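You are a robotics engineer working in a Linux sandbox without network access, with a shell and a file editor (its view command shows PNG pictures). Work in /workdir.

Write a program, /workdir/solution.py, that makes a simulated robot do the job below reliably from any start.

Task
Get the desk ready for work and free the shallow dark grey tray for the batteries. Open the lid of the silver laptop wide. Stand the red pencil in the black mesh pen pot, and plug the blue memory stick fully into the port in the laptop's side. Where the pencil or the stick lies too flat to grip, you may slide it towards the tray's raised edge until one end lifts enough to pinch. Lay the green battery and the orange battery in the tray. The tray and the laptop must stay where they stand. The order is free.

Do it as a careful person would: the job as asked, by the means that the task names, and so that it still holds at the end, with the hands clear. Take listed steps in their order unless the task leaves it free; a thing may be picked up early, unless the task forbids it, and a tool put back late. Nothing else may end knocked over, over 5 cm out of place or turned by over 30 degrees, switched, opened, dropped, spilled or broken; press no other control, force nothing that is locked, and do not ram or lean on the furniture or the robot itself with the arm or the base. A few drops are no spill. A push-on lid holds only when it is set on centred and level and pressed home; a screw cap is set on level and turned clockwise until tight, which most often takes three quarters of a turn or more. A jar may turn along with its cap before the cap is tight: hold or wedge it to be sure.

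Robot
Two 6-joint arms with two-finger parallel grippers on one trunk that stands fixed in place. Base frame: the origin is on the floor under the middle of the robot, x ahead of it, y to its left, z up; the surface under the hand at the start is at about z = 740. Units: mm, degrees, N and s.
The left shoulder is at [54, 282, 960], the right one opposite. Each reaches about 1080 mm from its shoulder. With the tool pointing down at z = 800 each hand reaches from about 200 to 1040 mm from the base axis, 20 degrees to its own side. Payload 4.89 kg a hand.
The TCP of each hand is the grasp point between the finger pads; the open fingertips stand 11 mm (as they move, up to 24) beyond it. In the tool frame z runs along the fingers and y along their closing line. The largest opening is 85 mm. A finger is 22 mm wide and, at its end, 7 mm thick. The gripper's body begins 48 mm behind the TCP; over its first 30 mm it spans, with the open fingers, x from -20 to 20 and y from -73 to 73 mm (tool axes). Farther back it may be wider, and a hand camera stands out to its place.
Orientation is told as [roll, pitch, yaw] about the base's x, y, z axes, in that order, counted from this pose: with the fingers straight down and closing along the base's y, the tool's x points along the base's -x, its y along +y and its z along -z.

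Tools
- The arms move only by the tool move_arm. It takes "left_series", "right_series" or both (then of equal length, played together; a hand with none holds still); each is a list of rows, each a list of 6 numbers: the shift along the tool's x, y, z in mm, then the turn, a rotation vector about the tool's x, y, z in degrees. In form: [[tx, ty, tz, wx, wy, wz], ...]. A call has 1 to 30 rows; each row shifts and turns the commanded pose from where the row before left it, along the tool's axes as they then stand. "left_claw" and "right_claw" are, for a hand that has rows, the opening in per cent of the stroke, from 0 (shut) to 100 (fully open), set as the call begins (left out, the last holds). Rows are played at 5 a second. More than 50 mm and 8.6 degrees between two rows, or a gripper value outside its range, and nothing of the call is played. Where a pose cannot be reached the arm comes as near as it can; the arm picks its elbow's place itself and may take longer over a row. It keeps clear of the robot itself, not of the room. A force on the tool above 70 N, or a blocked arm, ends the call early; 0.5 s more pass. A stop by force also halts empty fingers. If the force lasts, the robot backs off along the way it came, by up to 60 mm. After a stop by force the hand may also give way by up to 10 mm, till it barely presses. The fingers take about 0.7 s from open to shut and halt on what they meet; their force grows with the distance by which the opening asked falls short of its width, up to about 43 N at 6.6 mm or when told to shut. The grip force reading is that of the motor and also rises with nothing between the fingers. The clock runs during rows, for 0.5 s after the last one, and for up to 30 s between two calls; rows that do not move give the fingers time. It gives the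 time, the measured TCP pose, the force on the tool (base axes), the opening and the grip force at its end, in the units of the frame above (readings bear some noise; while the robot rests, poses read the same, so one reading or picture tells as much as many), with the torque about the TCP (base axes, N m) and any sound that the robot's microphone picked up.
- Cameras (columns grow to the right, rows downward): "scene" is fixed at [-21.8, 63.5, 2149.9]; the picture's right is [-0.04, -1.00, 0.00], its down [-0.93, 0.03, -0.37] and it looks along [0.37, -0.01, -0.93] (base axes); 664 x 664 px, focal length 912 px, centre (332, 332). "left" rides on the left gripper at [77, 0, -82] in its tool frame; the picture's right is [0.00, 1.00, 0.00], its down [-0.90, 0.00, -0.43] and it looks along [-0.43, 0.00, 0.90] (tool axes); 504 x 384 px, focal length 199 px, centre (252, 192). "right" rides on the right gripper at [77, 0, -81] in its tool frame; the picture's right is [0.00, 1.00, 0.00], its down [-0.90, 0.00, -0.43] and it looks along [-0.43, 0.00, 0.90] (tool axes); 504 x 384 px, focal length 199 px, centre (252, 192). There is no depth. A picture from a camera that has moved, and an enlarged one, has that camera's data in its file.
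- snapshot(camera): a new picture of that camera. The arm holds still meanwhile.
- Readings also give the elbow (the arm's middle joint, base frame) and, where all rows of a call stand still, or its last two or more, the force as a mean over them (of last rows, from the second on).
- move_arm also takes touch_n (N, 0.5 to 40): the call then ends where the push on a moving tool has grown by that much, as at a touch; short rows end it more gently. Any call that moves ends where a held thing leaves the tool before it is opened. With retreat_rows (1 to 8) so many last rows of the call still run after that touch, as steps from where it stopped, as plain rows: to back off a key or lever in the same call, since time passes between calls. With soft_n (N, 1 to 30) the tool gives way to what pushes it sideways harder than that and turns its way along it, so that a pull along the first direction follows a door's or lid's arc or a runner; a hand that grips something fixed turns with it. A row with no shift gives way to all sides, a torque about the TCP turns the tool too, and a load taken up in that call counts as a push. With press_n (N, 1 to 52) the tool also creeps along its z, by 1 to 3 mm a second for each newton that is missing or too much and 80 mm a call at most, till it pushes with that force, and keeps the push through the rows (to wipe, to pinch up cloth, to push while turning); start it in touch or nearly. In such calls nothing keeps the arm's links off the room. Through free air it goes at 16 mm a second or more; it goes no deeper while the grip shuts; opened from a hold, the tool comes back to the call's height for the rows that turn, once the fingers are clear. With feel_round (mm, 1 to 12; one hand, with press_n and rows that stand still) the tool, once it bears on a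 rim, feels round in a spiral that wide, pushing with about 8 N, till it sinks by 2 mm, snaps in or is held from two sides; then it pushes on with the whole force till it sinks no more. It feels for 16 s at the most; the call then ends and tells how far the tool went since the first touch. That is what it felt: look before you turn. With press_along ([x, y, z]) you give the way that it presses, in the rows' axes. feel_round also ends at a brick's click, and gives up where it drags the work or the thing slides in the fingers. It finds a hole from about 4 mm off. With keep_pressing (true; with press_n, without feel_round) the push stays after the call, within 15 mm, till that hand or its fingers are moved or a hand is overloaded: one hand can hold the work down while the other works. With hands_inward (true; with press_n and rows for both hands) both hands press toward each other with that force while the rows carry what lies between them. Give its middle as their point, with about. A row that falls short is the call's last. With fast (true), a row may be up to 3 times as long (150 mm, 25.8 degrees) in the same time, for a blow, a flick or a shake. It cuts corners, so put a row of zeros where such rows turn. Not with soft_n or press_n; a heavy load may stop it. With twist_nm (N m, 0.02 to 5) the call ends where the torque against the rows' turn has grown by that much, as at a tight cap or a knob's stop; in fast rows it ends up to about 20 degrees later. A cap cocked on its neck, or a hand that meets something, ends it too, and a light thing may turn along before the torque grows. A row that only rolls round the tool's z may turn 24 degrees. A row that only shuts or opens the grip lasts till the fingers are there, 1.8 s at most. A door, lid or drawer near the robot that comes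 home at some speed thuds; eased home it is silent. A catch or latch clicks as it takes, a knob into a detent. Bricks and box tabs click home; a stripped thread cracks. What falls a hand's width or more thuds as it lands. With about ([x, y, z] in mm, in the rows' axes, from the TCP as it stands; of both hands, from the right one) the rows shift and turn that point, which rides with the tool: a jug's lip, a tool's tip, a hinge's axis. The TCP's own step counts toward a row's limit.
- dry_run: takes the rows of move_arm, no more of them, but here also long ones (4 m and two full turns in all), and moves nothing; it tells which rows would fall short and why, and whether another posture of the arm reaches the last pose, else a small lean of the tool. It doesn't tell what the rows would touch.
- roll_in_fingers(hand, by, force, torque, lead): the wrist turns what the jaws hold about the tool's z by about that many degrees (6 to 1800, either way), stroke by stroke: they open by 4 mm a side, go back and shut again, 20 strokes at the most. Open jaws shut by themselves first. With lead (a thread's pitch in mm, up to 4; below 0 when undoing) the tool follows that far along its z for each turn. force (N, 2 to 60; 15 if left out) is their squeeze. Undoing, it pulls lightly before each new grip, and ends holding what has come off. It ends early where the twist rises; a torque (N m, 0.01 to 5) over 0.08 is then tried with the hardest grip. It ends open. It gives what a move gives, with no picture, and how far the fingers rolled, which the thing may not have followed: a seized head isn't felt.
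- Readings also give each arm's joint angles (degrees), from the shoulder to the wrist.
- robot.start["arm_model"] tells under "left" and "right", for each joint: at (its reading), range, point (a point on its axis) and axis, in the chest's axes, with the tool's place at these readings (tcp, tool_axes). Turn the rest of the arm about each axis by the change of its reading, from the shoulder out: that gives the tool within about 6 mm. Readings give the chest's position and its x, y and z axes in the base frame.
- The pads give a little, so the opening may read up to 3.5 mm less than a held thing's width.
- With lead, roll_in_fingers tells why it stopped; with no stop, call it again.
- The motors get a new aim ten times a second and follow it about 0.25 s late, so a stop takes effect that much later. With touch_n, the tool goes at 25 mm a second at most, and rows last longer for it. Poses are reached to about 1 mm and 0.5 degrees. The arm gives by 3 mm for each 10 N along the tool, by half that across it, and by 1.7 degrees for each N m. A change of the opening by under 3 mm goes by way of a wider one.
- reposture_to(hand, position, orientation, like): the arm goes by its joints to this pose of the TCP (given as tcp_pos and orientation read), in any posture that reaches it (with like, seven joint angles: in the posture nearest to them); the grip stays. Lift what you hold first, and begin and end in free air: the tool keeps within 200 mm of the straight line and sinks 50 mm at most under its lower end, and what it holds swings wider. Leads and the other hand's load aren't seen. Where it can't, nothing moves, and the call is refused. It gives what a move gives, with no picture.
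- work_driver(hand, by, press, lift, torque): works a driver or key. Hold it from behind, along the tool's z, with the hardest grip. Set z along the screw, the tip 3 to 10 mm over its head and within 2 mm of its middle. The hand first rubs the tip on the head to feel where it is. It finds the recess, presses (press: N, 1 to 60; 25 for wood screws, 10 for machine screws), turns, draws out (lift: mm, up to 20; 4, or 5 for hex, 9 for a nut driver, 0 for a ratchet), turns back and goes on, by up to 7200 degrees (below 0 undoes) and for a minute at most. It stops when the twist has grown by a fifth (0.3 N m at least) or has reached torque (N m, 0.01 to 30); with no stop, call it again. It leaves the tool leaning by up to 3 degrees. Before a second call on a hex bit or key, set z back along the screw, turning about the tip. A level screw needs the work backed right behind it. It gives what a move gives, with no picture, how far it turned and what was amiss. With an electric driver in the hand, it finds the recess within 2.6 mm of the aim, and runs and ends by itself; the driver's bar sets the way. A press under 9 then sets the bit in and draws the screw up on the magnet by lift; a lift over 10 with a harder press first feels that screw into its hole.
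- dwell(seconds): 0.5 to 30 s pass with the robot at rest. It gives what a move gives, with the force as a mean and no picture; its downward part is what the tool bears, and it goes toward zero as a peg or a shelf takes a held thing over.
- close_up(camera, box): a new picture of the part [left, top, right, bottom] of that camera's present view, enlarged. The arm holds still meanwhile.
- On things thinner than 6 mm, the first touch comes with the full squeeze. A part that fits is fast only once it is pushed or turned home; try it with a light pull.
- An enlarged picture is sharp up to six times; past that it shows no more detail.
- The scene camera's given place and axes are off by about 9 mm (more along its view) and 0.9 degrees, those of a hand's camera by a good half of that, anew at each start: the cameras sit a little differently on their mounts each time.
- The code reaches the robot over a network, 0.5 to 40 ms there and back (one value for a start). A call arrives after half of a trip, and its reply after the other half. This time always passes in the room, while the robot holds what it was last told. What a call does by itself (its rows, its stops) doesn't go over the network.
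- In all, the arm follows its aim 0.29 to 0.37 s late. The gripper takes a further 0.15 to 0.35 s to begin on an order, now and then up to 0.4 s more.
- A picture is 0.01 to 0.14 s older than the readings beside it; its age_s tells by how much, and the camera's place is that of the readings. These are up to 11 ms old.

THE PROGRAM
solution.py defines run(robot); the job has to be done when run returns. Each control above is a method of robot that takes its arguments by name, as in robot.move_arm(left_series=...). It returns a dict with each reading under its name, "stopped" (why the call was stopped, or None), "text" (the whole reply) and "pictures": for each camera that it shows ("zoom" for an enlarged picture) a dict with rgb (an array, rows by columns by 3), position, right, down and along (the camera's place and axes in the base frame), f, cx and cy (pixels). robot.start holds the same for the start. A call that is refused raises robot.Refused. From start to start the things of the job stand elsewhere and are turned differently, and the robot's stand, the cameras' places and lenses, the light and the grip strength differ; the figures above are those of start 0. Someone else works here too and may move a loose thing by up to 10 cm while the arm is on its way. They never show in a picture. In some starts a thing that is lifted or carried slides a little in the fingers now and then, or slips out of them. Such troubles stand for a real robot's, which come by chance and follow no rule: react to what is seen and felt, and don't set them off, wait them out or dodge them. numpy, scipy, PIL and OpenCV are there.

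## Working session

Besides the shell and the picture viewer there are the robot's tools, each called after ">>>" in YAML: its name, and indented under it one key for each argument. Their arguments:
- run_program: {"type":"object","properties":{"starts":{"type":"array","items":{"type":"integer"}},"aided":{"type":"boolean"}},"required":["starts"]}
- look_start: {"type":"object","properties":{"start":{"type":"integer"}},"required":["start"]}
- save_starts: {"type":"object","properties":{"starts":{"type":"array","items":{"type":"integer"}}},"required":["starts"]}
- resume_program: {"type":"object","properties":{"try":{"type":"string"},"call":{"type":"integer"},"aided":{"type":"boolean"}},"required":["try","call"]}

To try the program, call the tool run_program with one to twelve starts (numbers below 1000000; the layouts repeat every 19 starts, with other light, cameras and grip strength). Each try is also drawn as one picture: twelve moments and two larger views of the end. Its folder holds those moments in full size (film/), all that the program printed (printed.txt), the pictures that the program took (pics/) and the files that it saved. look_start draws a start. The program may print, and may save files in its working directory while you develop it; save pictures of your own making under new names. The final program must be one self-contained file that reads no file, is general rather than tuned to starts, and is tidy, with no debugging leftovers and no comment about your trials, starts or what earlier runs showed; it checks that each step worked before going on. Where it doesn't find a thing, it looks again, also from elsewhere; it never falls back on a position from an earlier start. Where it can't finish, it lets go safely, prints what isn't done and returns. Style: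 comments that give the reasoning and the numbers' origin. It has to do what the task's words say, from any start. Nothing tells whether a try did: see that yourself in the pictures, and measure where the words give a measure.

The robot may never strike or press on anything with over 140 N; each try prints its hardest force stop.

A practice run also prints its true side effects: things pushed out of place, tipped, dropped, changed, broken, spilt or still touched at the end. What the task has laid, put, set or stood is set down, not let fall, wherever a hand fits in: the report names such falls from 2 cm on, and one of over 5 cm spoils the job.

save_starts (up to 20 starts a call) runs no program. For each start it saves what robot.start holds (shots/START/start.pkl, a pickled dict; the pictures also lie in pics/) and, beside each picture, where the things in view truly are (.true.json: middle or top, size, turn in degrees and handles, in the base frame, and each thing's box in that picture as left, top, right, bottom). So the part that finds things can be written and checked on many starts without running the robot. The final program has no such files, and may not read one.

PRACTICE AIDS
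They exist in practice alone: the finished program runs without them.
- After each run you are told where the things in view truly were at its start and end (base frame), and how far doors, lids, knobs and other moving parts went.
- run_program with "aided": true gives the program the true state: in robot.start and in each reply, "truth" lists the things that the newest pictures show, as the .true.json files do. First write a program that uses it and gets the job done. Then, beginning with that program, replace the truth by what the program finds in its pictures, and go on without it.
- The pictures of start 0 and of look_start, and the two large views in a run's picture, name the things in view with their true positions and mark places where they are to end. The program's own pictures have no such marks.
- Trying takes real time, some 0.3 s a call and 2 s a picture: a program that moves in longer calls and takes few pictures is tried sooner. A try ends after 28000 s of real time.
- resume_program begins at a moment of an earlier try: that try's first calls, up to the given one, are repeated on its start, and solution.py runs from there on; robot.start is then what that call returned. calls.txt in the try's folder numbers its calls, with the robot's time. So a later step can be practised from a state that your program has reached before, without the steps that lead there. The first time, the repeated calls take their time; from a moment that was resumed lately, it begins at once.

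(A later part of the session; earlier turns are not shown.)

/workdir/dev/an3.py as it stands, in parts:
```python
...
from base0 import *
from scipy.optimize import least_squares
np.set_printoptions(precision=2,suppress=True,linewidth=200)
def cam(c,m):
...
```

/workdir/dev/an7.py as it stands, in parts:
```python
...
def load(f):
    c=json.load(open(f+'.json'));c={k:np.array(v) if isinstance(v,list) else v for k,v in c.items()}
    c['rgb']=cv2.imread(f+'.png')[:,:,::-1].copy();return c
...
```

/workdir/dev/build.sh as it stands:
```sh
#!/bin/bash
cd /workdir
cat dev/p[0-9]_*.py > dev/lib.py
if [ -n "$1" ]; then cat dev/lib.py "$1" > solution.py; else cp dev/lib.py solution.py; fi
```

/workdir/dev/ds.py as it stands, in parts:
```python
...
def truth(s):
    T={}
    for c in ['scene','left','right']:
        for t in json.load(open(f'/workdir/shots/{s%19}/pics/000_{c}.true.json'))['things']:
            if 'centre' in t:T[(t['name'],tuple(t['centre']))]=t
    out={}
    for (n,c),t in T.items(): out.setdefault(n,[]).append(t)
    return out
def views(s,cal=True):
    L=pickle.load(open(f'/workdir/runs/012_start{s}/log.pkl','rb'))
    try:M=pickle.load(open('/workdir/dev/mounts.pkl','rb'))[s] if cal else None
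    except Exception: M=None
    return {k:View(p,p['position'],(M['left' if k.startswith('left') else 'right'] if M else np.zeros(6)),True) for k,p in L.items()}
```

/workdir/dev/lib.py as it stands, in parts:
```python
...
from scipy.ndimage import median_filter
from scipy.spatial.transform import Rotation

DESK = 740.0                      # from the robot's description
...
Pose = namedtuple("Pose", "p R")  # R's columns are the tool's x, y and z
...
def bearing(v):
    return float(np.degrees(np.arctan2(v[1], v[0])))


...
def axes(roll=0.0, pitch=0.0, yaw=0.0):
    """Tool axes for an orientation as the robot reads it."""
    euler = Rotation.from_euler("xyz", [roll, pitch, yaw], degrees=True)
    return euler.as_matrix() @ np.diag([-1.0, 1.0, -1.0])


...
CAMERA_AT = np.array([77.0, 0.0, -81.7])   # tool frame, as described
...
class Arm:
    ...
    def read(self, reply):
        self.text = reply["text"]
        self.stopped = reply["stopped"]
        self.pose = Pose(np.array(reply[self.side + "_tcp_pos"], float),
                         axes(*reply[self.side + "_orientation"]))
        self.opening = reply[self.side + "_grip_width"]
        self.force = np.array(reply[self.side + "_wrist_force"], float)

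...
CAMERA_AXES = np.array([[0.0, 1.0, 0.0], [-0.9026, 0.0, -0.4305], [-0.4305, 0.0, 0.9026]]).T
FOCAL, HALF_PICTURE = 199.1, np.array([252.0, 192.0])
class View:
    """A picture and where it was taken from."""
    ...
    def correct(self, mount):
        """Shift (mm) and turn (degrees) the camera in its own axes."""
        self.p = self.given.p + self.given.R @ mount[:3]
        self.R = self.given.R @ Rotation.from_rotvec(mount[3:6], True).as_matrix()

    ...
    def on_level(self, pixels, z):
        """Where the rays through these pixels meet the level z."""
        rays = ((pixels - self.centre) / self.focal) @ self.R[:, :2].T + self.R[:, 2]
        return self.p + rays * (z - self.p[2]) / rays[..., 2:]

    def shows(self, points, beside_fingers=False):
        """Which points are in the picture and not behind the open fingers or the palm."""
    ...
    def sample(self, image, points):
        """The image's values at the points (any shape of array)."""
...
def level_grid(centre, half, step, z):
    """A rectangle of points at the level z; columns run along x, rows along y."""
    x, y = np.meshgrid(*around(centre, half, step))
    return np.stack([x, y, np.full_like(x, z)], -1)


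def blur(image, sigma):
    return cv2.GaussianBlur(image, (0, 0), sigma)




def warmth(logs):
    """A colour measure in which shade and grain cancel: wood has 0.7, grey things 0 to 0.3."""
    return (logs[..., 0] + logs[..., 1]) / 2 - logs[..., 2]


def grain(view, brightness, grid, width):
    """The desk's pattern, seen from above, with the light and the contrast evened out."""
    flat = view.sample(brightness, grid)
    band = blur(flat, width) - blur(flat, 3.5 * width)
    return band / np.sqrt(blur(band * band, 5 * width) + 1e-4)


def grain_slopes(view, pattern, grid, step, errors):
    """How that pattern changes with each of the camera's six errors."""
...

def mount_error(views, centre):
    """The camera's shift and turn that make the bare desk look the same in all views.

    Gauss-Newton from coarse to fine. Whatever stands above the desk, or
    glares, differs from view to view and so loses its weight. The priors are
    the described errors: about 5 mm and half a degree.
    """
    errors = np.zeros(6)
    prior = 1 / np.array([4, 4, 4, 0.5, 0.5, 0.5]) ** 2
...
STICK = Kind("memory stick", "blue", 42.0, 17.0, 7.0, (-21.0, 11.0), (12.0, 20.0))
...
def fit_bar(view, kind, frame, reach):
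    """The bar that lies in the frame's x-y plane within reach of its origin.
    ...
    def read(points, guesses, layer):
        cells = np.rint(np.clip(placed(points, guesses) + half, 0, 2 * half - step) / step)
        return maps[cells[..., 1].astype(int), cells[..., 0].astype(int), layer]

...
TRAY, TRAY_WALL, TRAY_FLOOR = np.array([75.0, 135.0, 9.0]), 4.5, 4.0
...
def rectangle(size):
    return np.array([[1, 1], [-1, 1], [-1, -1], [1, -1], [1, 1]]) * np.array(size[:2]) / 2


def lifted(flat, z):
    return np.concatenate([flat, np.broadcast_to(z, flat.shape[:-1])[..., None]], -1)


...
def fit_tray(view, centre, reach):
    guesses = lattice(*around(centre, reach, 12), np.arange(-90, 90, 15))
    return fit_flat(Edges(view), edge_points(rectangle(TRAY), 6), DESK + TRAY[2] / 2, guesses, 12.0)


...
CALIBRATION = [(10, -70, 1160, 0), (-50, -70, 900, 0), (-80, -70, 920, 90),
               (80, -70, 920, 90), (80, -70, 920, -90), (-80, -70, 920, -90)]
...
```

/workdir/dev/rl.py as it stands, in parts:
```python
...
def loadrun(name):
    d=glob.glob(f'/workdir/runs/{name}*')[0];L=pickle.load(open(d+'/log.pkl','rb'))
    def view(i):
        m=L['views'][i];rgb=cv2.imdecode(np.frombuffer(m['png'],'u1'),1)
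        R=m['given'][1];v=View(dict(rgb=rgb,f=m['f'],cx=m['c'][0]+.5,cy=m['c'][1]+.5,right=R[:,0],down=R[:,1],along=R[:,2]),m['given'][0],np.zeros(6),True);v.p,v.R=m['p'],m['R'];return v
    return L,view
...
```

View /workdir/pics/a.png

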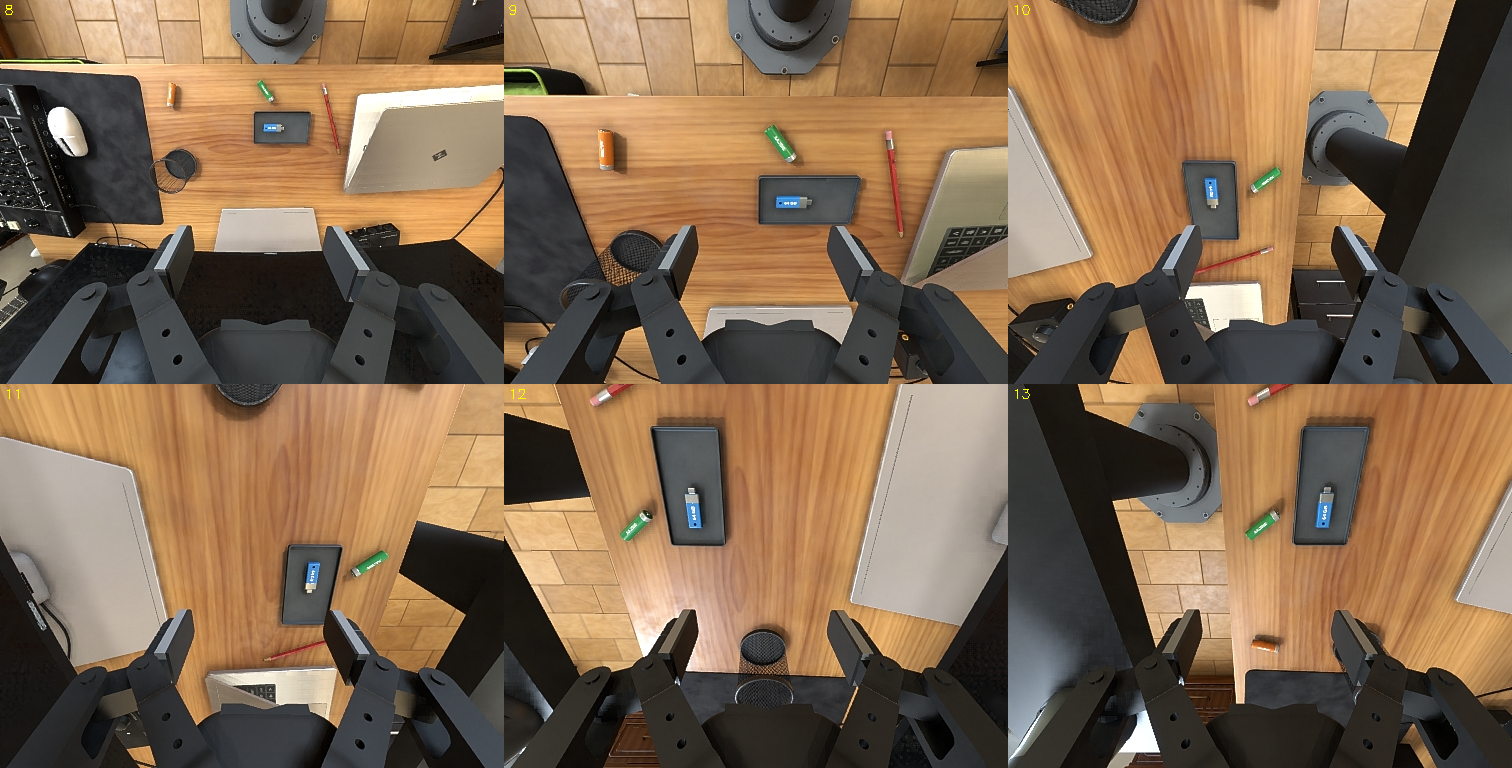

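```bash
cd /workdir/dev; cat ds.py | head -30; cat > t13.py <<'E'
from rl import *
np.set_printoptions(precision=2,suppress=True,linewidth=150)
TR={0:(440,-100),1:(390,-50),2:(440,-150),3:(440,-50),4:(390,-50),5:(490,-50),6:(440,-100)}
for s in map(int,sys.argv[1:]):
    L,view=loadrun('015_start%d'%s)
    for e in L['log']:
        if e['f']!='mount_error':continue
        print(s,e['res'])
        out=[]
        for i in e['views']:
            v=view(i);v.correct(e['res']);t,q=fit_tray(v,TR[s],12)
            b,qb=fit_bar(v,STICK,Pose(np.array([*TR[s],748.]),np.eye(3)),30)
            print('  ',(t.p[:2]-TR[s]),round(bearing(t.R[:,0]),1),round(q,2),' stick',b.p[:2]-TR[s]-[0,-20],round(qb,2))
E
python t13.py 3 5
```

```text
import pickle,json,sys,numpy as np,cv2
sys.path.insert(0,'/workdir/dev')
from lib import *
np.set_printoptions(precision=2,suppress=True,linewidth=200)
STARTS=[1,2,4,6,10,11,14,16]
def truth(s):
    T={}
    for c in ['scene','left','right']:
        for t in json.load(open(f'/workdir/shots/{s%19}/pics/000_{c}.true.json'))['things']:
            if 'centre' in t:T[(t['name'],tuple(t['centre']))]=t
    out={}
    for (n,c),t in T.items(): out.setdefault(n,[]).append(t)
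    return out
def views(s,cal=True):
    L=pickle.load(open(f'/workdir/runs/012_start{s}/log.pkl','rb'))
    try:M=pickle.load(open('/workdir/dev/mounts.pkl','rb'))[s] if cal else None
    except Exception: M=None
    return {k:View(p,p['position'],(M['left' if k.startswith('left') else 'right'] if M else np.zeros(6)),True) for k,p in L.items()}
3 [ 0.76  1.89 -1.76 -0.03 -0.51  0.35]
   [0.33 0.61] -0.4 0.62  stick [ 0.79 -3.24] 0.66
   [0.29 1.28] 1.1 0.73  stick [-1.36 -1.68] 0.6
   [1.15 0.01] -0.4 0.7  stick [-0.24 -2.03] 0.77
   [0.17 0.44] 0.1 0.62  stick [-0.36 -2.49] 0.83
   [ 0.25 -0.12] -0.2 0.75  stick [-0.06 -1.96] 0.8
   [ 1.23 -0.43] -0.1 0.89  stick [-0.   -1.98] 0.73
3 [-1.73  9.25 -6.6   0.98 -0.9   1.84]
   [5.17 1.46] -2.1 0.66  stick [ 0.18 -1.98] 0.63
   [ 6.99 -2.64] -2.2 0.79  stick [ 4.36 -4.57] 0.6
   [2.44 1.04] -1.3 0.78  stick [ 1.05 -0.5 ] 0.76
   [3.6  7.33] -2.5 0.66  stick [2.92 5.14] 0.82
   [ 2.8  -1.51] -1.9 0.73  stick [ 1.93 -3.88] 0.8
   [ 3.1  -8.55] -2.0 0.88  stick [  0.7  -10.49] 0.7
5 [-0.94 -2.34 -0.38 -0.56  0.67 -0.42]
   [0.65 5.81] 0.6 0.69  stick [-3.51 -1.63] 0.54
   [-3.35  3.5 ] 2.5 0.55  stick [-7.02 -0.93] 0.51
   [ 2.37 -1.39] 0.4 0.62  stick [-0.52 -5.1 ] 0.49
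   [-0.66 -5.16] 1.0 0.6  stick [ 0.29 -5.65] 0.57
   [-2.04  4.59] 0.7 0.76  stick [-2.59  1.04] 0.65
   [-0.13  7.43] 0.7 0.8  stick [-3.3   3.75] 0.56
5 [ 2.46  9.23 -7.49  1.01 -0.61  1.28]
   [4.11 1.07] -1.2 0.73  stick [-0.99 -4.13] 0.52
   [5.59 0.08] -1.4 0.78  stick [ 1.66 -3.57] 0.52
   [2.37 2.24] -1.4 0.74  stick [-1.74 -1.58] 0.54
   [4.71 5.55] -1.4 0.74  stick [2.68 2.08] 0.58
   [ 2.65 -0.54] -1.5 0.81  stick [ 1.75 -3.99] 0.68
   [ 2.7 -5.5] -1.6 0.9  stick [-0.5  -7.72] 0.61
```

```bash
cd /workdir/dev; python - <<'E'
s=open('p2_calib.py').read()
a=s.index("def mount_error")
s=s[:a]+'''def mount_error(views, marks):
    """The camera's shift and turn that make the desk look the same in all views.

    The marks are the tray's middle as each view shows it. They bring the fit
    near and hold it along the grain; the grain makes it exact, by Gauss-Newton
    from coarse to fine. Whatever stands above the desk, or glares, differs
    from view to view and so loses its weight. The priors are the described
    errors: about 5 mm and half a degree.
    """
    pixels = [view.pixels(mark) for view, mark in zip(views, marks)]
    brightness = [np.log(view.rgb[..., 1] + 15) for view in views]
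    wood = [(warmth(np.log(blur(view.rgb, 1.0) + 8)) > 0.4).astype(np.float32) for view in views]

    def misfit_of_marks(errors):
        for view in views:
            view.correct(errors)
        seen = np.array([view.on_level(pixel, mark[2])
                         for view, pixel, mark in zip(views, pixels, marks)])
        return np.append((seen - seen.mean(0)) / MARK, errors / [4, 4, 4, 0.5, 0.5, 0.5])

    fit = least_squares(misfit_of_marks, np.zeros(6), loss="soft_l1")
    errors, prior = fit.x, fit.jac.T @ fit.jac
    for size, rounds, alike in STAGES:
        step = max(1.0, size / 2)
        width = size / step
        grid = level_grid(marks[0] + [10, -70, 0], 170, step, DESK)
        for _ in range(rounds):
            for view in views:
                view.correct(errors)
            patterns = np.array([grain(view, image, grid, width)
                                 for view, image in zip(views, brightness)])
            slopes = np.array([grain_slopes(view, pattern, grid, step, errors)
                               for view, pattern in zip(views, patterns)])
            shown = np.array([blur(view.shows(grid) * view.sample(image, grid), 3 * width)
                              for view, image in zip(views, wood)])
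            weights = shown = np.clip(10 * shown - 9, 1e-6, 1)
            for _ in range(3):
                misfit = patterns - (patterns * weights).sum(0) / weights.sum(0)
                local = np.array([blur(one * one, 3 * width) for one in misfit])
                weights = shown / (1 + local / alike) ** 2
            weights = weights[..., None]
            slopes -= (slopes * weights).sum(0) / weights.sum(0)
            # Neighbouring samples are not independent: one counts per patch of 4 widths.
            weighted = (slopes * weights).reshape(-1, 6).T.astype(float) / (VAR * (4 * width) ** 2)
            errors = errors - GAIN * np.linalg.solve(weighted @ slopes.reshape(-1, 6) + prior,
                                      weighted @ misfit.ravel() + prior @ (errors - fit.x))
    return errors
MARK=0.7;VAR=0.05;GAIN=1.2
STAGES=((3, 4, 0.15), (1.5, 4, 0.05))
'''
open('p2_calib.py','w').write(s)
s=open('p1_core.py').read()
s=s.replace("from scipy.spatial","from scipy.optimize import least_squares\nfrom scipy.spatial")
open('p1_core.py','w').write(s)
E
./build.sh dev/hook.py
cat > t14.py <<'E'
from rl import *
import lib,os,time
RUNS=['014_start0']+['015_start%d'%s for s in range(1,7)]
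def sets(runs=RUNS):
    for r in runs:
        s=int(r.split('start')[1]);L,view=loadrun(r);T=truth(s)
        tray=np.array(T['battery tray'][0]['centre'][:2],float)
        for side,e in zip('LR',[e for e in L['log'] if e['f']=='mount_error']):
            vs=[view(i) for i in e['views']]
            for v in vs:v.correct(np.zeros(6))
            fn=f'/tmp/marks_{r}_{side}.pkl'
            if not os.path.exists(fn):pickle.dump([fit_tray(v,tray,24) for v in vs],open(fn,'wb'))
            fits=pickle.load(open(fn,'rb'))
            yield r,side,L,view,T,e,vs,[f[0].p+[0,0,4.5] for f in fits],[f[1] for f in fits]
def check(L,view,T,e,m):
    """errors of logged fits in other views of this camera, under mount m"""
    far,near=[],[]
    tr=dict(tray=[T['battery tray'][0]['centre']],pot=[T['pen pot'][0]['centre']],bat=[t['centre'] for t in T['rechargeable battery']],pen=[T['pencil'][0]['centre']],mem=[np.add(T['memory stick'][0]['centre'],[0,0,0])],lap=[T['laptop'][0]['centre']])
    for g in L['log']:
        if g['f'] not in('fit_bar','fit_tray','fit_laptop') or g['res'][-1]<(.7 if g['f']!='fit_laptop' else .5):continue
        v=view(g['views'][0]);used=np.r_[v.given.R.T@(v.p-v.given.p)]
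        if np.abs(used-e['res'][:3]).max()>1e-3:continue
        p,R=g['res'][0];k={'fit_tray':'tray','fit_laptop':'lap'}.get(g['f']) or {'g':'bat','o':'bat','p':'pen','m':'mem'}[g['args'][0][0][0]]
        if p[2]>750:continue
        px=v.pixels(p+[0,0,4.5*(k=='tray')]);v.correct(m);q=v.on_level(px,p[2]+(4.5 if k=='tray' else 4*(k=='mem')))
        d=min((q[:2]-np.array(t[:2]) for t in tr[k]),key=np.linalg.norm)
        if np.linalg.norm(d)>15:continue
        ds=[d[0],d[1]] if k in('tray','lap') else [d@R[:2,1]]
        (far if v.p[2]>1150 else near).extend(ds)
    rms=lambda a:np.sqrt(np.mean(np.square(a))) if len(a) else np.nan
    return rms(far),rms(near)
if __name__=='__main__':
    res=[]
    for r,side,L,view,T,e,vs,marks,q in sets():
        row=[check(L,view,T,e,e['res'])];ms=[]
        for st,mark in (((),.7),(((3,4,.15),(1.5,4,.05)),.7),(((3,4,.15),(1.5,4,.05)),.2)):
            lib.STAGES=st;lib.MARK=mark
            for v in vs:v.correct(np.zeros(6))
            m=mount_error(vs,marks);row.append(check(L,view,T,e,m));ms.append(m)
        print(r[-1],side,np.ravel(row).round(1),ms[0].round(1),ms[1].round(1),round(min(q),2));res.append(np.ravel(row))
    print(np.nanmean(res,0))
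E
time python t14.py
```

```text
0 L [1.4 0.4 2.  0.5 1.4 0.4 1.4 0.4] [ 3.2  0.9 -3.3  0.1  0.9 -0.3] [ 4.   0.9 -4.3 -0.1  0.7 -0. ] 0.61
0 R [0.9 0.7 0.8 0.8 0.6 0.6 0.6 0.5] [-3.2 -0.3 -6.6  0.1 -0.4  0.2] [-2.1 -0.1 -8.2  0.  -0.6  0.3] 0.66
1 L [1.2 1.4 3.3 0.6 1.2 1.5 1.5 1.9] [ 2.1 -2.8  1.7  1.  -1.2  0.1] [ 0.8 -2.2  1.8  0.9 -1.1  0.9] 0.54
1 R [1.  0.3 0.4 1.5 1.5 1.  1.4 1.3] [-1.2  1.4  9.3  0.3 -0.9  0.2] [-0.   0.3  9.1  0.2 -1.2  0.8] 0.49Traceback (most recent call last):
  File "/workdir/dev/t14.py", line 34, in <module>
    for r,side,L,view,T,e,vs,marks,q in sets():
                                        ~~~~^^
  File "/workdir/dev/t14.py", line 7, in sets
    tray=np.array(T['battery tray'][0]['centre'][:2],float)
                  ~^^^^^^^^^^^^^^^^
KeyError: 'battery tray'

real	0m38.491s
user	0m40.721s
sys	0m4.844s
```

```bash
cd /workdir/dev; python - <<'E'
s=open('ds.py').read()
s=s.replace("            if 'centre' in t:T","            if 'centre' not in t and 'top' in t:t['centre']=t['top']\n            if 'centre' in t:T")
open('ds.py','w').write(s)
E
python -c "
from ds import *
T=truth(2);print({k:len(v) for k,v in T.items()});print(T.get('battery tray'))"; time python t14.py
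```

```text
{'laptop lid': 1, 'pencil': 1, 'pen pot': 1, 'memory stick': 1, 'laptop': 1, 'rechargeable battery': 2, 'battery tray': 1, 'curved monitor': 1, 'laptop trackpad': 1}
[{'name': 'battery tray', 'top': [440.0, -150.0, 744.0], 'size': [126.0, 66.0], 'yaw': -90.0, 'centre': [440.0, -150.0, 744.0]}]
0 L [1.4 0.4 2.  0.5 1.4 0.4 1.4 0.4] [ 3.2  0.9 -3.3  0.1  0.9 -0.3] [ 4.   0.9 -4.3 -0.1  0.7 -0. ] 0.61
0 R [0.9 0.7 0.8 0.8 0.6 0.6 0.6 0.5] [-3.2 -0.3 -6.6  0.1 -0.4  0.2] [-2.1 -0.1 -8.2  0.  -0.6  0.3] 0.66
1 L [1.2 1.4 3.3 0.6 1.2 1.5 1.5 1.9] [ 2.1 -2.8  1.7  1.  -1.2  0.1] [ 0.8 -2.2  1.8  0.9 -1.1  0.9] 0.54
1 R [1.  0.3 0.4 1.5 1.5 1.  1.4 1.3] [-1.2  1.4  9.3  0.3 -0.9  0.2] [-0.   0.3  9.1  0.2 -1.2  0.8] 0.49
2 L [2.1 0.4 2.6 0.7 1.6 0.4 1.6 0.5] [ 0.9  0.1  2.4 -0.1 -0.5  0.2] [ 2.3 -1.1  2.7 -0.3 -0.6  0.6] 0.62
2 R [0.6 0.4 2.2 0.4 1.2 0.6 1.3 0.7] [-2.   3.8  5.3  0.2 -0.5  0.2] [-2.8  3.   6.1  0.1 -0.4  0.8] 0.6
3 L [1.1 0.3 1.7 0.4 1.1 0.6 1.1 0.8] [ 1.3  1.3 -0.   0.1 -0.6  0.3] [ 1.6  2.4 -1.3  0.  -0.7  0.7] 0.62
3 R [2.2 1.  1.  0.3 1.1 0.5 1.1 0.5] [-4.3  0.8 -8.1  0.4 -0.  -0.1] [ -2.9   2.8 -10.4   0.2  -0.4   0.6] 0.63
4 L [3.1 1.8 2.9 0.4 2.1 0.5 2.5 0.6] [-2.5  0.1 -3.2  0.4 -0.1  0.3] [-1.5  0.9 -4.4  0.3 -0.4  0.9] 0.59
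4 R [2.7 1.  0.7 0.7 1.4 0.5 1.3 0.5] [-0.6  3.7  9.7  0.1  0.4  0.2] [ 2.4  2.5  9.6 -0.  -0.3  0.6] 0.56
5 L [2.3 1.5 2.  0.2 1.2 0.5 1.2 0.5] [ 5.2  6.5  5.9  0.6 -0.6  0.2] [ 5.4  6.   6.3  0.6 -0.6  0.5] 0.6
5 R [1.9 0.7 1.4 0.1 1.3 0.5 1.3 0.5] [  0.    1.3 -10.    0.2   0.1   0.1] [ -0.2   3.6 -12.1   0.3   0.    0.5] 0.7
6 L [2.  0.5 2.1 1.3 2.5 0.9 2.4 1.1] [ 0.7  5.6  6.1  0.1 -1.1 -0.3] [-1.1  5.7  7.7  0.2 -0.8  0.2] 0.57
6 R [0.3 0.8 3.5 0.6 1.4 0.7 1.8 0.6] [ 1.   2.9  5.2  0.4 -0.5  0.1] [ 0.   2.5  6.2  0.3 -0.5  0.9] 0.58
[1.63 0.81 1.89 0.6  1.4  0.65 1.47 0.74]
real	2m17.152s
user	2m24.406s
sys	0m17.027s
```

```bash
cd /workdir/dev; cat > t15.py <<'E'
from ds import *
def mk(x,y,z,yaw,pitch=0):
    R=axes(0,pitch,yaw);C=R@CAMERA_AXES
    return View(dict(rgb=np.zeros((384,504,3)),f=FOCAL,cx=252,cy=192,right=C[:,0],down=C[:,1],along=C[:,2]),np.array([x,y,z])+R@CAMERA_AT,np.zeros(6),True)
def J(v,p):
    px=v.pixels(p);out=[]
    for d in np.eye(6)*.01:
        v.correct(d);out.append((v.on_level(px,p[2])-p)[:2]/.01)
    v.correct(np.zeros(6));return np.array(out).T
tr=np.array([0,0,744.5]);corn=lifted(rectangle(TRAY),744.5)
def ev(S):
    vs=[mk(*s) for s in S];Js=np.array([J(v,tr) for v in vs]);sig=np.array([.35+.0012*np.linalg.norm(v.p-tr) for v in vs])
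    w=1/sig**2;Jm=(Js*w[:,None,None]).sum(0)/w.sum();A=((Js-Jm)/sig[:,None,None]).reshape(-1,6)
    C=np.linalg.inv(A.T@A+np.diag(1/np.array([4,4,7,.5,.5,.5])**2))
    tests=[(mk(0,0,890,0),[0,0,745]),(mk(0,0,790,0),[0,0,745]),(mk(0,0,1220,0),[100,-300,745]),(mk(0,0,1220,0),[-100,200,745])]
    return np.array([np.sqrt(np.diag(J(v,np.array(p,float))@C@J(v,np.array(p,float)).T)) for v,p in tests]).ravel(),[int(v.shows(corn).sum()) for v in vs],np.sqrt(np.diag(C))
for S in (CALIBRATION,
 [(0,0,1160,0),(30,-130,930,0),(30,130,930,0),(-80,0,920,90),(80,0,920,90),(80,0,920,-90),(-80,0,920,-90)],
 [(0,0,1160,0),(60,-150,930,0),(60,150,930,0),(-110,0,920,90),(110,0,920,90),(110,0,920,-90),(-110,0,920,-90)],
 [(0,0,1160,0),(60,-150,930,0),(60,150,930,0),(-110,20,920,90),(110,-20,920,-90),(0,0,1160,90),(0,0,1160,-90)],
 [(0,-100,1160,0),(80,130,930,0),(0,-130,900,0),(-110,20,900,90),(110,60,920,90),(110,-20,900,-90),(-110,-60,920,-90)],
 [(0,-100,1160,0),(20,130,900,0),(20,-130,900,0),(-110,10,900,90),(110,10,900,90),(110,-10,900,-90),(-110,-10,900,-90)],
 [(0,-100,1160,0),(20,130,900,0),(20,-130,900,0),(-110,10,900,90),(110,10,900,90),(0,-10,900,-90)],
 ):print(*ev(S))
E
python t15.py
```

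```text
[0.37 0.4  0.75 0.67 1.53 1.79 1.37 1.36] [5, 3, 3, 4, 5, 5] [1.18 1.09 0.85 0.2  0.22 0.2 ]
[0.35 0.42 0.75 0.77 1.42 1.8  1.31 1.46] [5, 5, 5, 5, 5, 5, 5] [1.33 1.1  0.68 0.2  0.24 0.15]
[0.37 0.5  0.76 0.87 1.34 1.73 1.25 1.44] [5, 5, 5, 5, 5, 5, 5] [1.45 1.11 0.61 0.2  0.24 0.13]
[0.55 0.65 0.9  0.95 1.2  1.33 0.89 1.03] [5, 5, 5, 5, 5, 5, 5] [1.35 1.08 0.82 0.15 0.19 0.17]
[0.36 0.43 0.7  0.74 1.49 1.69 1.16 1.3 ] [5, 5, 5, 5, 5, 5, 5] [1.21 1.05 0.56 0.2  0.21 0.14]
[0.31 0.4  0.63 0.7  1.49 1.68 1.21 1.28] [5, 5, 5, 5, 5, 5, 5] [1.21 0.97 0.57 0.19 0.22 0.13]
[0.35 0.39 0.66 0.66 1.61 1.75 1.23 1.3 ] [5, 5, 5, 5, 5, 5] [1.13 1.   0.63 0.2  0.21 0.15]
```

```bash
cd /workdir/dev; cat > mv.py <<'E'
from rl import *
L,view=loadrun(sys.argv[1]);t0,t1=float(sys.argv[2]),float(sys.argv[3])
for m in L['moves']:
    if t0<=m['t']<=t1:
        e=Rotation.from_matrix(m['R']@np.diag([-1.,1,-1])).as_euler('xyz',True)
        print(m['t'],m['side'][0],m['p'].round(1),e.round(0),'w',m['w'],'F',m['F'].round(1),'.'.join(m['who'][-3:]),'STOP' if m['stop'] else '',*m['heard'])
E
python mv.py 015_start1 70 125; python mv.py 015_start3 150 260;  python rl.py 015_start3 3 19 25 26 27 28 >/dev/null
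```

```text
74.2 r [ 408.3 -108.  1222.2] [-0.  0. -0.] w 85.3 F [ 0.3  1.1 -1. ] look_from.travel.go 
80.0 r [266.4 222.2 888.4] [  1. -51.  36.] w 0.0 F [-0.5 -0.1 -0.5] open_lid.travel.go 
81.9 r [251.1 254.  851.2] [ -0. -55.  38.] w 0.0 F [0.6 0.2 0.1] open_lid.travel.go 
85.3 r [317.5 257.6 833.2] [ -0. -55.  38.] w 0.0 F [-0.1 -0.7  0.2] run.attempt.open_lid 
101.0 r [616.9 269.9 975.1] [  0. -55.  38.] w 0.0 F [-2.6  1.7  0.8] run.attempt.open_lid 
102.2 r [549.6 267.7 974.4] [ -0. -55.  38.] w 0.0 F [-0.1  0.3  0. ] attempt.open_lid.go 
108.7 r [ 400.2 -463.4 1226. ] [40. -0.  0.] w 85.3 F [-0.2 -1.8 -0.4] park.travel.go 
112.1 l [ 528.6  307.7 1249.9] [ 0. -0.  3.] w 85.3 F [0.2 0.9 0. ] note_laptop.travel.go 
119.4 l [ 399.9  461.1 1228.8] [-40.  -0.   0.] w 85.3 F [ 0.7  0.3 -0.2] park.travel.go 
123.5 r [ 410.4 -119.9 1216.2] [ 0. -0.  0.] w 85.3 F [-0.5  0.1 -0.5] look_from.travel.go 
151.1 l [440.1 -77.1 769.4] [ 0.  0. 92.] w 29.1 F [-0.1  0.2  0.1] pick.settle.go 
153.3 l [440.1 -77.1 769.5] [ 0.  0. 92.] w 17.0 F [-0.3 -0.8  1. ] plug_in.pick.grip 
154.8 l [439.4 -77.5 793.4] [ 0.  0. 92.] w 17.0 F [-0.9  0.3  0.1] plug_in.pick.go 
161.5 l [494.8 440.5 799.3] [ -0.  -0. -60.] w 16.9 F [-0.8  0.4  0.5] push_home.travel.go 
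163.9 l [501.7 530.5 775.3] [ -0.   0. -86.] w 16.9 F [-0.1  0.3 -0.4] push_home.travel.go 
165.1 l [501.8 530.5 775.4] [ -0.   0. -86.] w 16.9 F [0.5 0.2 0.5] push_home.settle.go 
166.3 l [502.5 529.8 775.4] [  0.  -0. -86.] w 16.9 F [-0.6  0.  -0.3] push_home.settle.go 
167.6 l [501.6 530.7 774.3] [  0.  -0. -86.] w 16.9 F [-0.2  0.4 -0.5] push_home.settle.go 
168.8 l [501.7 530.6 774.3] [ -0.   0. -87.] w 16.9 F [ 0.2  0.3 -1. ] push_home.settle.go 
171.3 l [503.6 519.4 774.2] [ -0.   0. -87.] w 16.9 F [ 0.2  0.4 -1.1] plug_in.push_home.go 
172.5 l [502.2 520.  767.2] [ -1.   0. -87.] w 0.3 F [-0.7 -0.5  0. ] push_home.settle.go STOP
173.5 l [501.5 520.6 807.5] [ -0.   0. -87.] w 0.3 F [ 0.5  1.1 -0.6] attempt.recover.go 
180.0 l [ 400.8  460.8 1230.7] [-40.   0.   0.] w 85.0 F [ 0.  -0.8 -0.5] park.travel.go 
183.9 r [ 461.4 -116.8 1220.9] [-0. -0. -0.] w 85.4 F [-0.3 -0.3  0. ] look_from.travel.go 
194.1 r [ 510.3 -306.8 1062.9] [-0. -0. -0.] w 85.4 F [ 0.5 -0.3  0.4] look_from.travel.go 
198.3 r [ 513.3   11.  1064.3] [ 0. -0.  0.] w 85.4 F [ 1.   0.  -0.6] look_from.travel.go 
204.0 r [ 532.5 -178.4 1041.6] [-0.  0. 90.] w 85.4 F [ 0.6 -0.2  0.4] look_from.travel.go 
212.0 r [ 423.1 -178.2 1040.8] [  0.  -0. -90.] w 85.4 F [0.4 0.1 0.1] look_from.travel.go 
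219.6 r [ 403.6 -461.  1232.7] [40.  0. -0.] w 85.4 F [ 0.4 -0.3 -0.2] park.travel.go 
223.0 l [ 451.4  299.5 1219. ] [ 0. -0.  0.] w 85.0 F [-0.4  0.1 -0.5] look_from.travel.go 
230.1 l [519.  520.6 894.9] [-0.  0. 88.] w 29.3 F [-0.1  0.6  0.7] pick.travel.go 
241.9 l [519.4 521.1 893.3] [ -0.  -0. -89.] w 29.3 F [ 0.  -0.1  0.1] pick.travel.go 
248.9 l [518.2 519.8 791.8] [ -0.  -0. -89.] w 29.3 F [ 0.3  0.  -0.9] plug_in.pick.go 
251.0 l [518.3 520.  769.3] [ -0.  -0. -89.] w 28.9 F [-0.3 -0.2  0. ] pick.feel.go  heard: pop
252.3 l [518.7 520.3 769.6] [  0.  -0. -89.] w 28.9 F [-1.   0.8  0.1] plug_in.pick.feel STOP
253.3 l [519.6 522.  810.2] [  0.  -0. -89.] w 29.1 F [0.8 1.  0.1] attempt.recover.go 
259.7 l [ 401.   459.8 1229.5] [-40.  -0.  -0.] w 85.2 F [-0.5  0.6  0.4] park.travel.go 
```

View /workdir/pics/a.png

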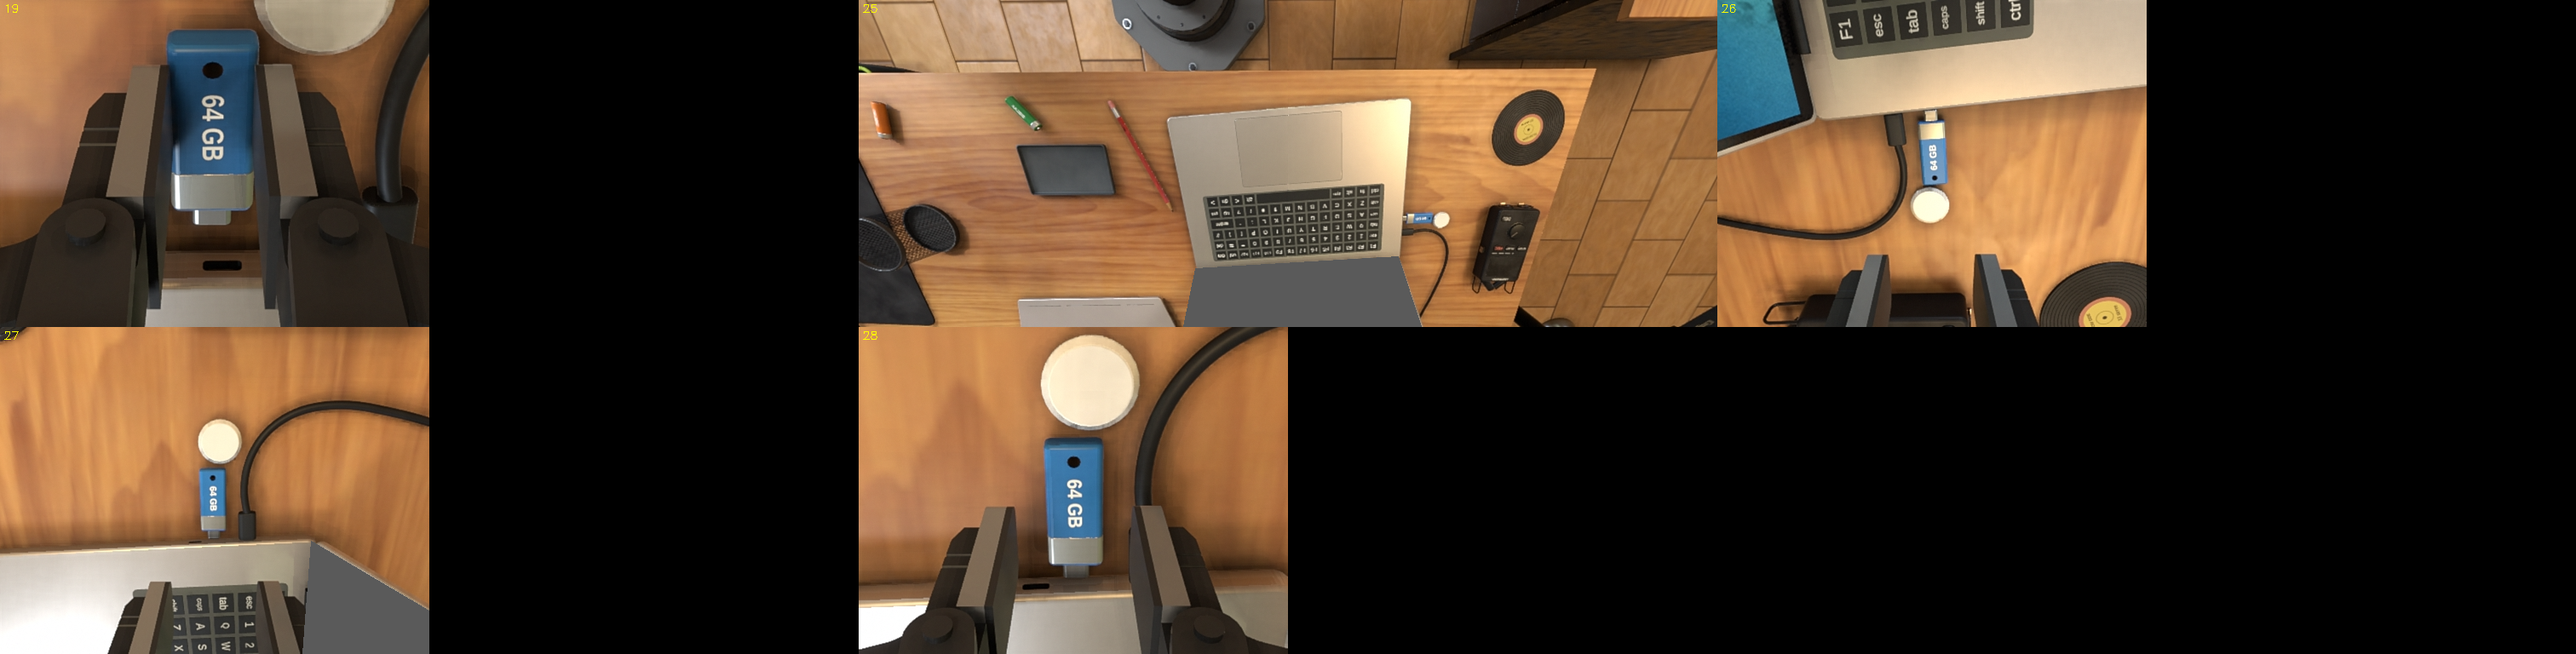

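```bash
cd /workdir/dev; python rl.py 015_start3 | grep -E "pick.locate:  memory|push_home" | cut -c1-150; python mv.py 015_start3 590 770 | grep -E "feel|grip|heard" ; ids=$(python rl.py 015_start3 | grep -E "pick.locate:  memory|push_home" | sed 's/\].*//;s/\[//' | tail -n 6); python rl.py 015_start3 3 $ids >/dev/null
```

```text
[18] t146 pick.locate:  memory [439.6 -69.5 743.5] 91 q0.82;
[19] t169 push_home.note_held:  memory [502.3 526.9 752.5] -85 q0.86;  fit_port (array([506.15, 484.64, 746.2 ]), 1.9074790477752686);
[28] t249 pick.locate:  memory [518.5 513.3 743.5] -88 q0.91;
[64] t573 pick.locate:  memory [518.5 513.1 743.5] -88 q0.91;
[73] t648 pick.locate:  memory [518.4 513.1 743.5] -88 q0.91;
[82] t731 pick.locate:  memory [518.8 513.5 743.5] -88 q0.91;
[83] t750 push_home.note_held:  memory [502.6 524.  753.2] -86 q0.88;  fit_port (array([506.25, 484.49, 746.2 ]), 1.8449311256408691);
[84] t766 plug_in.push_home:  memory [504.9 505.  746.2] -87 q0.90;
650.4 l [518.4 518.3 771.7] [ -0.  -0. -88.] w 28.7 F [ 0.6 -0.8 -1. ] pick.feel.go 
651.9 l [518.9 518.9 769.8] [ -0.  -0. -88.] w 28.7 F [-1.  -0.8  0.1] plug_in.pick.feel STOP
732.9 l [515.6 517.7 770.6] [  0.   0. -89.] w 29.3 F [0.9 0.3 0.1] pick.feel.go 
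735.3 l [518.  520.  763.8] [  0.   0. -89.] w 29.3 F [-0.1 -0.5  0.1] plug_in.pick.feel STOP
742.4 l [517.2 519.4 765.8] [  0.   0. -89.] w 16.8 F [-0.4 -0.4 -0.2] plug_in.pick.grip 
761.9 l [504.7 511.1 768.8] [ -0.  -0. -86.] w 16.8 F [0.5 0.4 2.2] attempt.plug_in.push_home STOP heard: snap
764.0 l [504.4 511.1 767.9] [ -0.  -0. -87.] w 26.0 F [ 0.6 -0.4  0.4] plug_in.push_home.grip 
```

View /workdir/pics/a.png

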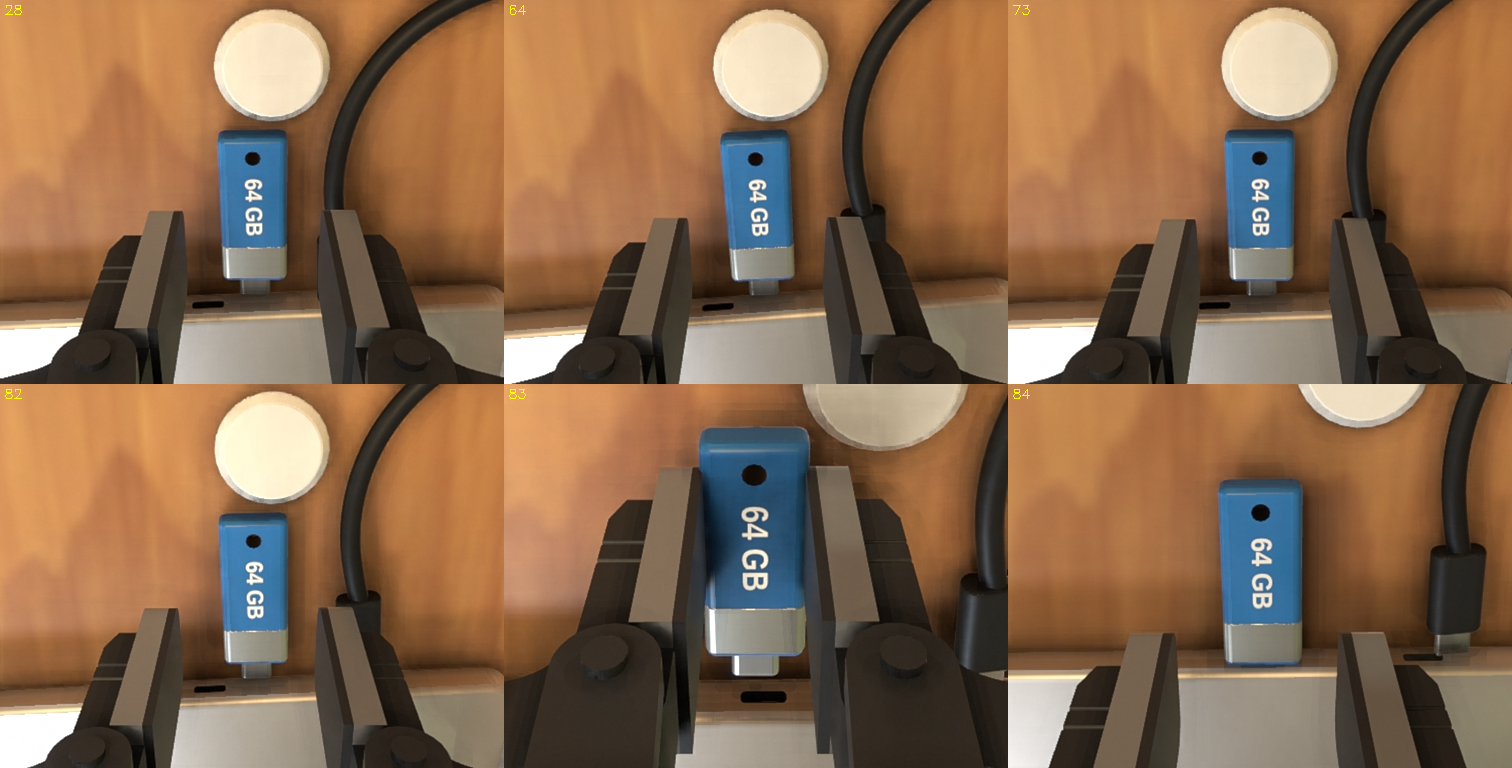

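```bash
cd /workdir/dev; for s in 1 6; do python mv.py 015_start$s 235 400 | grep -E "lay\.|pick.grip" | cut -c1-110; python rl.py 015_start$s | grep -E "note_held|survey" | tail -n 9 | cut -c1-200; done
```

```text
270.8 r [308.3 -15.1 765.5] [ -0.  -0. -62.] w 14.1 F [ 0.1  0.5 -0.8] lay_in_tray.pick.grip 
275.3 r [390.6 -72.1 794.6] [  0.   0. -91.] w 14.1 F [ 0.6 -0.2 -0.2] lay.travel.go 
277.4 r [389.8 -63.  793.9] [  0.   0. -91.] w 14.1 F [-0.7  0.3  0. ] lay_in_tray.lay.go 
278.4 r [389.8 -62.7 783.3] [  0.   0. -91.] w 14.1 F [ 0.2 -0.2 -0.1] lay.feel.go 
282.1 r [389.6 -63.9 769.4] [  0.   0. -91.] w 14.1 F [-0.1  0.1  1.2] lay_in_tray.lay.feel STOP
284.1 r [389.6 -63.9 769.5] [  0.   0. -91.] w 23.7 F [ 0.4 -0.3 -0.1] lay_in_tray.lay.grip 
285.3 r [389.8 -62.9 820.4] [  0.   0. -91.] w 23.7 F [ 0.  -0.5 -0.9] lay_in_tray.lay.go 
320.3 r [ 552.1 -210.4  762.3] [   0.   -0. -109.] w 50.5 F [0.8 0.1 0.9] lay_in_tray.pick.grip 
329.4 r [434.8 -92.6 798.9] [  0.   0. 123.] w 50.5 F [-0.5 -0.1 -1.3] lay.travel.go 
332.0 r [406.  -64.4 790.2] [  0.   0. 179.] w 50.5 F [-1.1 -0.7 -0.2] lay.travel.go 
334.5 r [406.  -64.3 790.3] [  0.   0. 179.] w 50.5 F [-1.  -0.3 -0.8] lay_in_tray.lay.go 
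335.5 r [405.  -65.  779.4] [  0.   0. 179.] w 50.5 F [-0.5  0.4 -1. ] lay.feel.go 
339.0 r [405.7 -64.7 766.1] [  0.   0. 179.] w 50.5 F [ 0.9 -1.2  0.1] lay_in_tray.lay.feel STOP
341.0 r [405.7 -64.7 766.1] [  0.   0. 179.] w 60.5 F [ 0.3  0.1 -0.2] lay_in_tray.lay.grip 
342.2 r [404.3 -62.9 814.4] [  0.   0. 179.] w 60.5 F [-0.4 -0.3 -0.3] lay_in_tray.lay.go 
388.0 r [431.9  44.3 765.2] [ -0.   0. -84.] w 7.7 F [-0.4  0.2  0.4] stand_pencil.pick.grip 
[25] t248 survey.note_pot:  pot [ 538.9 -297.1] 0.0 q0.75;  green  [307.1 -15.8 747. ] 119 q0.85;  orange [ 553.1 -211.   747. ] 162 q0.59;  pencil [436.9  -9.  743.8] 96 q0.87;
[28] t275 lay.note_held:  green  [390.8 -80.5 776.4] -92 q0.79;
[29] t290 survey.note_pot:  pot [ 539.8 -298.5] 0.0 q0.75;  green  [387.7 -64.  747. ] 91 q0.78;  orange [ 553.1 -211.2  747. ] 162 q0.58;  pencil [436.9  -9.2 743.8] 96 q0.87;
[30] t296 survey.note_pot:  pot [ 539.9 -298.4] 0.0 q0.76;  green  [387.7 -63.9 747. ] 91 q0.76;  orange [ 553.1 -211.2  747. ] 162 q0.57;  pencil [436.9  -9.2 743.8] 96 q0.87;
[33] t332 lay.note_held:  orange [406.9 -63.8 775.1] 90 q0.66;
[34] t349 survey.note_pot:  pot [ 539.5 -297.7] 0.0 q0.76;  green  [387.4 -64.3 747. ] 88 q0.85;  orange [403.6 -65.1 747. ] 89 q0.76;  pencil [436.9  -8.5 743.8] 96 q0.87;
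[35] t358 survey.note_pot:  pot [ 539.8 -298.7] 0.0 q0.75;  green  [387.4 -64.2 747. ] 88 q0.85;  orange [403.6 -65.  747. ] 89 q0.76;  pencil [436.9  -8.4 743.8] 96 q0.87;
[38] t389 stand_pencil.note_held:  pencil [437.6 -20.  768.2] -84 q0.74;
[42] t432 survey.note_pot:  pot [ 539.6 -298.2] 0.0 q0.75;  green  [386.8 -64.7 747. ] 91 q0.88;  orange [403.1 -64.7 747. ] 89 q0.77;
243.8 r [ 328.9 -320.6  767.8] [  0.  15. -60.] w 14.0 F [ 0.1 -1.1  0. ] lay_in_tray.pick.grip 
249.1 r [ 440.2 -135.6  796.8] [  0.  15. -89.] w 14.0 F [-0.2 -0.6  0. ] lay.travel.go 
251.3 r [ 440.2 -134.6  797. ] [  0.  15. -89.] w 14.0 F [-0.1 -0.3  0.2] lay_in_tray.lay.go 
252.3 r [ 440.8 -131.4  787. ] [  0.  15. -89.] w 14.0 F [-0.3  0.1  0.5] lay.feel.go 
255.9 r [ 440.6 -127.1  771.8] [  0.  15. -89.] w 14.0 F [-1.1 -0.1  0.5] lay_in_tray.lay.feel STOP
257.9 r [ 440.5 -127.1  771.8] [  0.  15. -89.] w 23.5 F [ 0.5 -0.3  1. ] lay_in_tray.lay.grip 
259.2 r [ 440.2 -140.8  820.2] [  0.  15. -89.] w 23.5 F [ 0.1 -0.8  0.2] lay_in_tray.lay.go 
294.3 r [ 584.7 -232.4  762.2] [   0.    0. -133.] w 50.8 F [-0.4 -0.3 -1.2] lay_in_tray.pick.grip 
302.2 r [ 456.5 -125.7  790.9] [-0. -0.  1.] w 50.8 F [0.7 0.5 0.4] lay.travel.go 
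303.7 r [ 457.4 -125.7  791. ] [-0. -0.  1.] w 50.8 F [ 0.5  0.4 -0.1] lay_in_tray.lay.go 
304.7 r [ 457.6 -125.8  780. ] [-0. -0.  1.] w 50.8 F [0.4 0.2 0.3] lay.feel.go 
308.3 r [ 457.8 -124.8  766.1] [-0. -0.  1.] w 50.8 F [0.  0.4 0.4] lay_in_tray.lay.feel STOP
310.3 r [ 457.8 -124.8  766.1] [-0. -0.  1.] w 61.0 F [0.2 0.4 0.6] lay_in_tray.lay.grip 
311.5 r [ 457.3 -125.   817.2] [-0. -0.  1.] w 61.5 F [-0.3 -0.2 -0.2] lay_in_tray.lay.go 
351.5 r [ 438.5 -201.4  765.1] [ -0.  -0. -32.] w 7.6 F [-0.3 -0.3  0.3] stand_pencil.pick.grip 
[23] t215 survey.note_pot:  pot [ 503.5 -306.7] 0.0 q0.73;  green  [ 328.9 -318.6  747. ] -61 q0.77;  orange [ 587.3 -230.1  747. ] 138 q0.59;  pencil [ 458.2 -213.7  743.8] 148 q0.84;
[26] t249 lay.note_held:  green  [ 439.6 -133.   775.9] -90 q0.80;
[27] t264 survey.note_pot:  pot [ 503.9 -306.6] 0.0 q0.74;  green  [ 438.8 -123.2  747. ] -91 q0.63;  orange [ 587.9 -229.7  747. ] 136 q0.59;  pencil [ 458.3 -213.2  743.8] 148 q0.82;
[28] t271 survey.note_pot:  pot [ 504.  -305.1] 0.0 q0.71;  green  [ 438.8 -123.2  747. ] -91 q0.64;  orange [ 588.  -229.8  747. ] 136 q0.57;  pencil [ 458.4 -213.3  743.8] 148 q0.79;
[31] t302 lay.note_held:  orange [ 455.4 -125.9  775.8] -100 q0.63;
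[32] t316 survey.note_pot:  pot [ 504.5 -307.1] 0.0 q0.75;  green  [ 437.8 -123.4  747. ] -91 q0.74;  orange [ 455.1 -122.7  747. ] -95 q0.78;  pencil [ 458.2 -213.3  743.8] 148 q0.82;
[33] t322 survey.note_pot:  pot [ 503. -306.] 0.0 q0.75;  green  [ 437.9 -123.2  747. ] -90 q0.74;  orange [ 455.2 -122.7  747. ] -95 q0.78;  pencil [ 458.2 -213.3  743.8] 148 q0.83;
[36] t353 stand_pencil.note_held:  pencil [ 468.2 -221.2  767.1] -32 q0.71;
[40] t388 survey.note_pot:  pot [ 503.3 -306.2] 0.0 q0.75;  green  [ 437.9 -123.3  747. ] -91 q0.75;  orange [ 455.1 -122.9  747. ] -95 q0.78;
```

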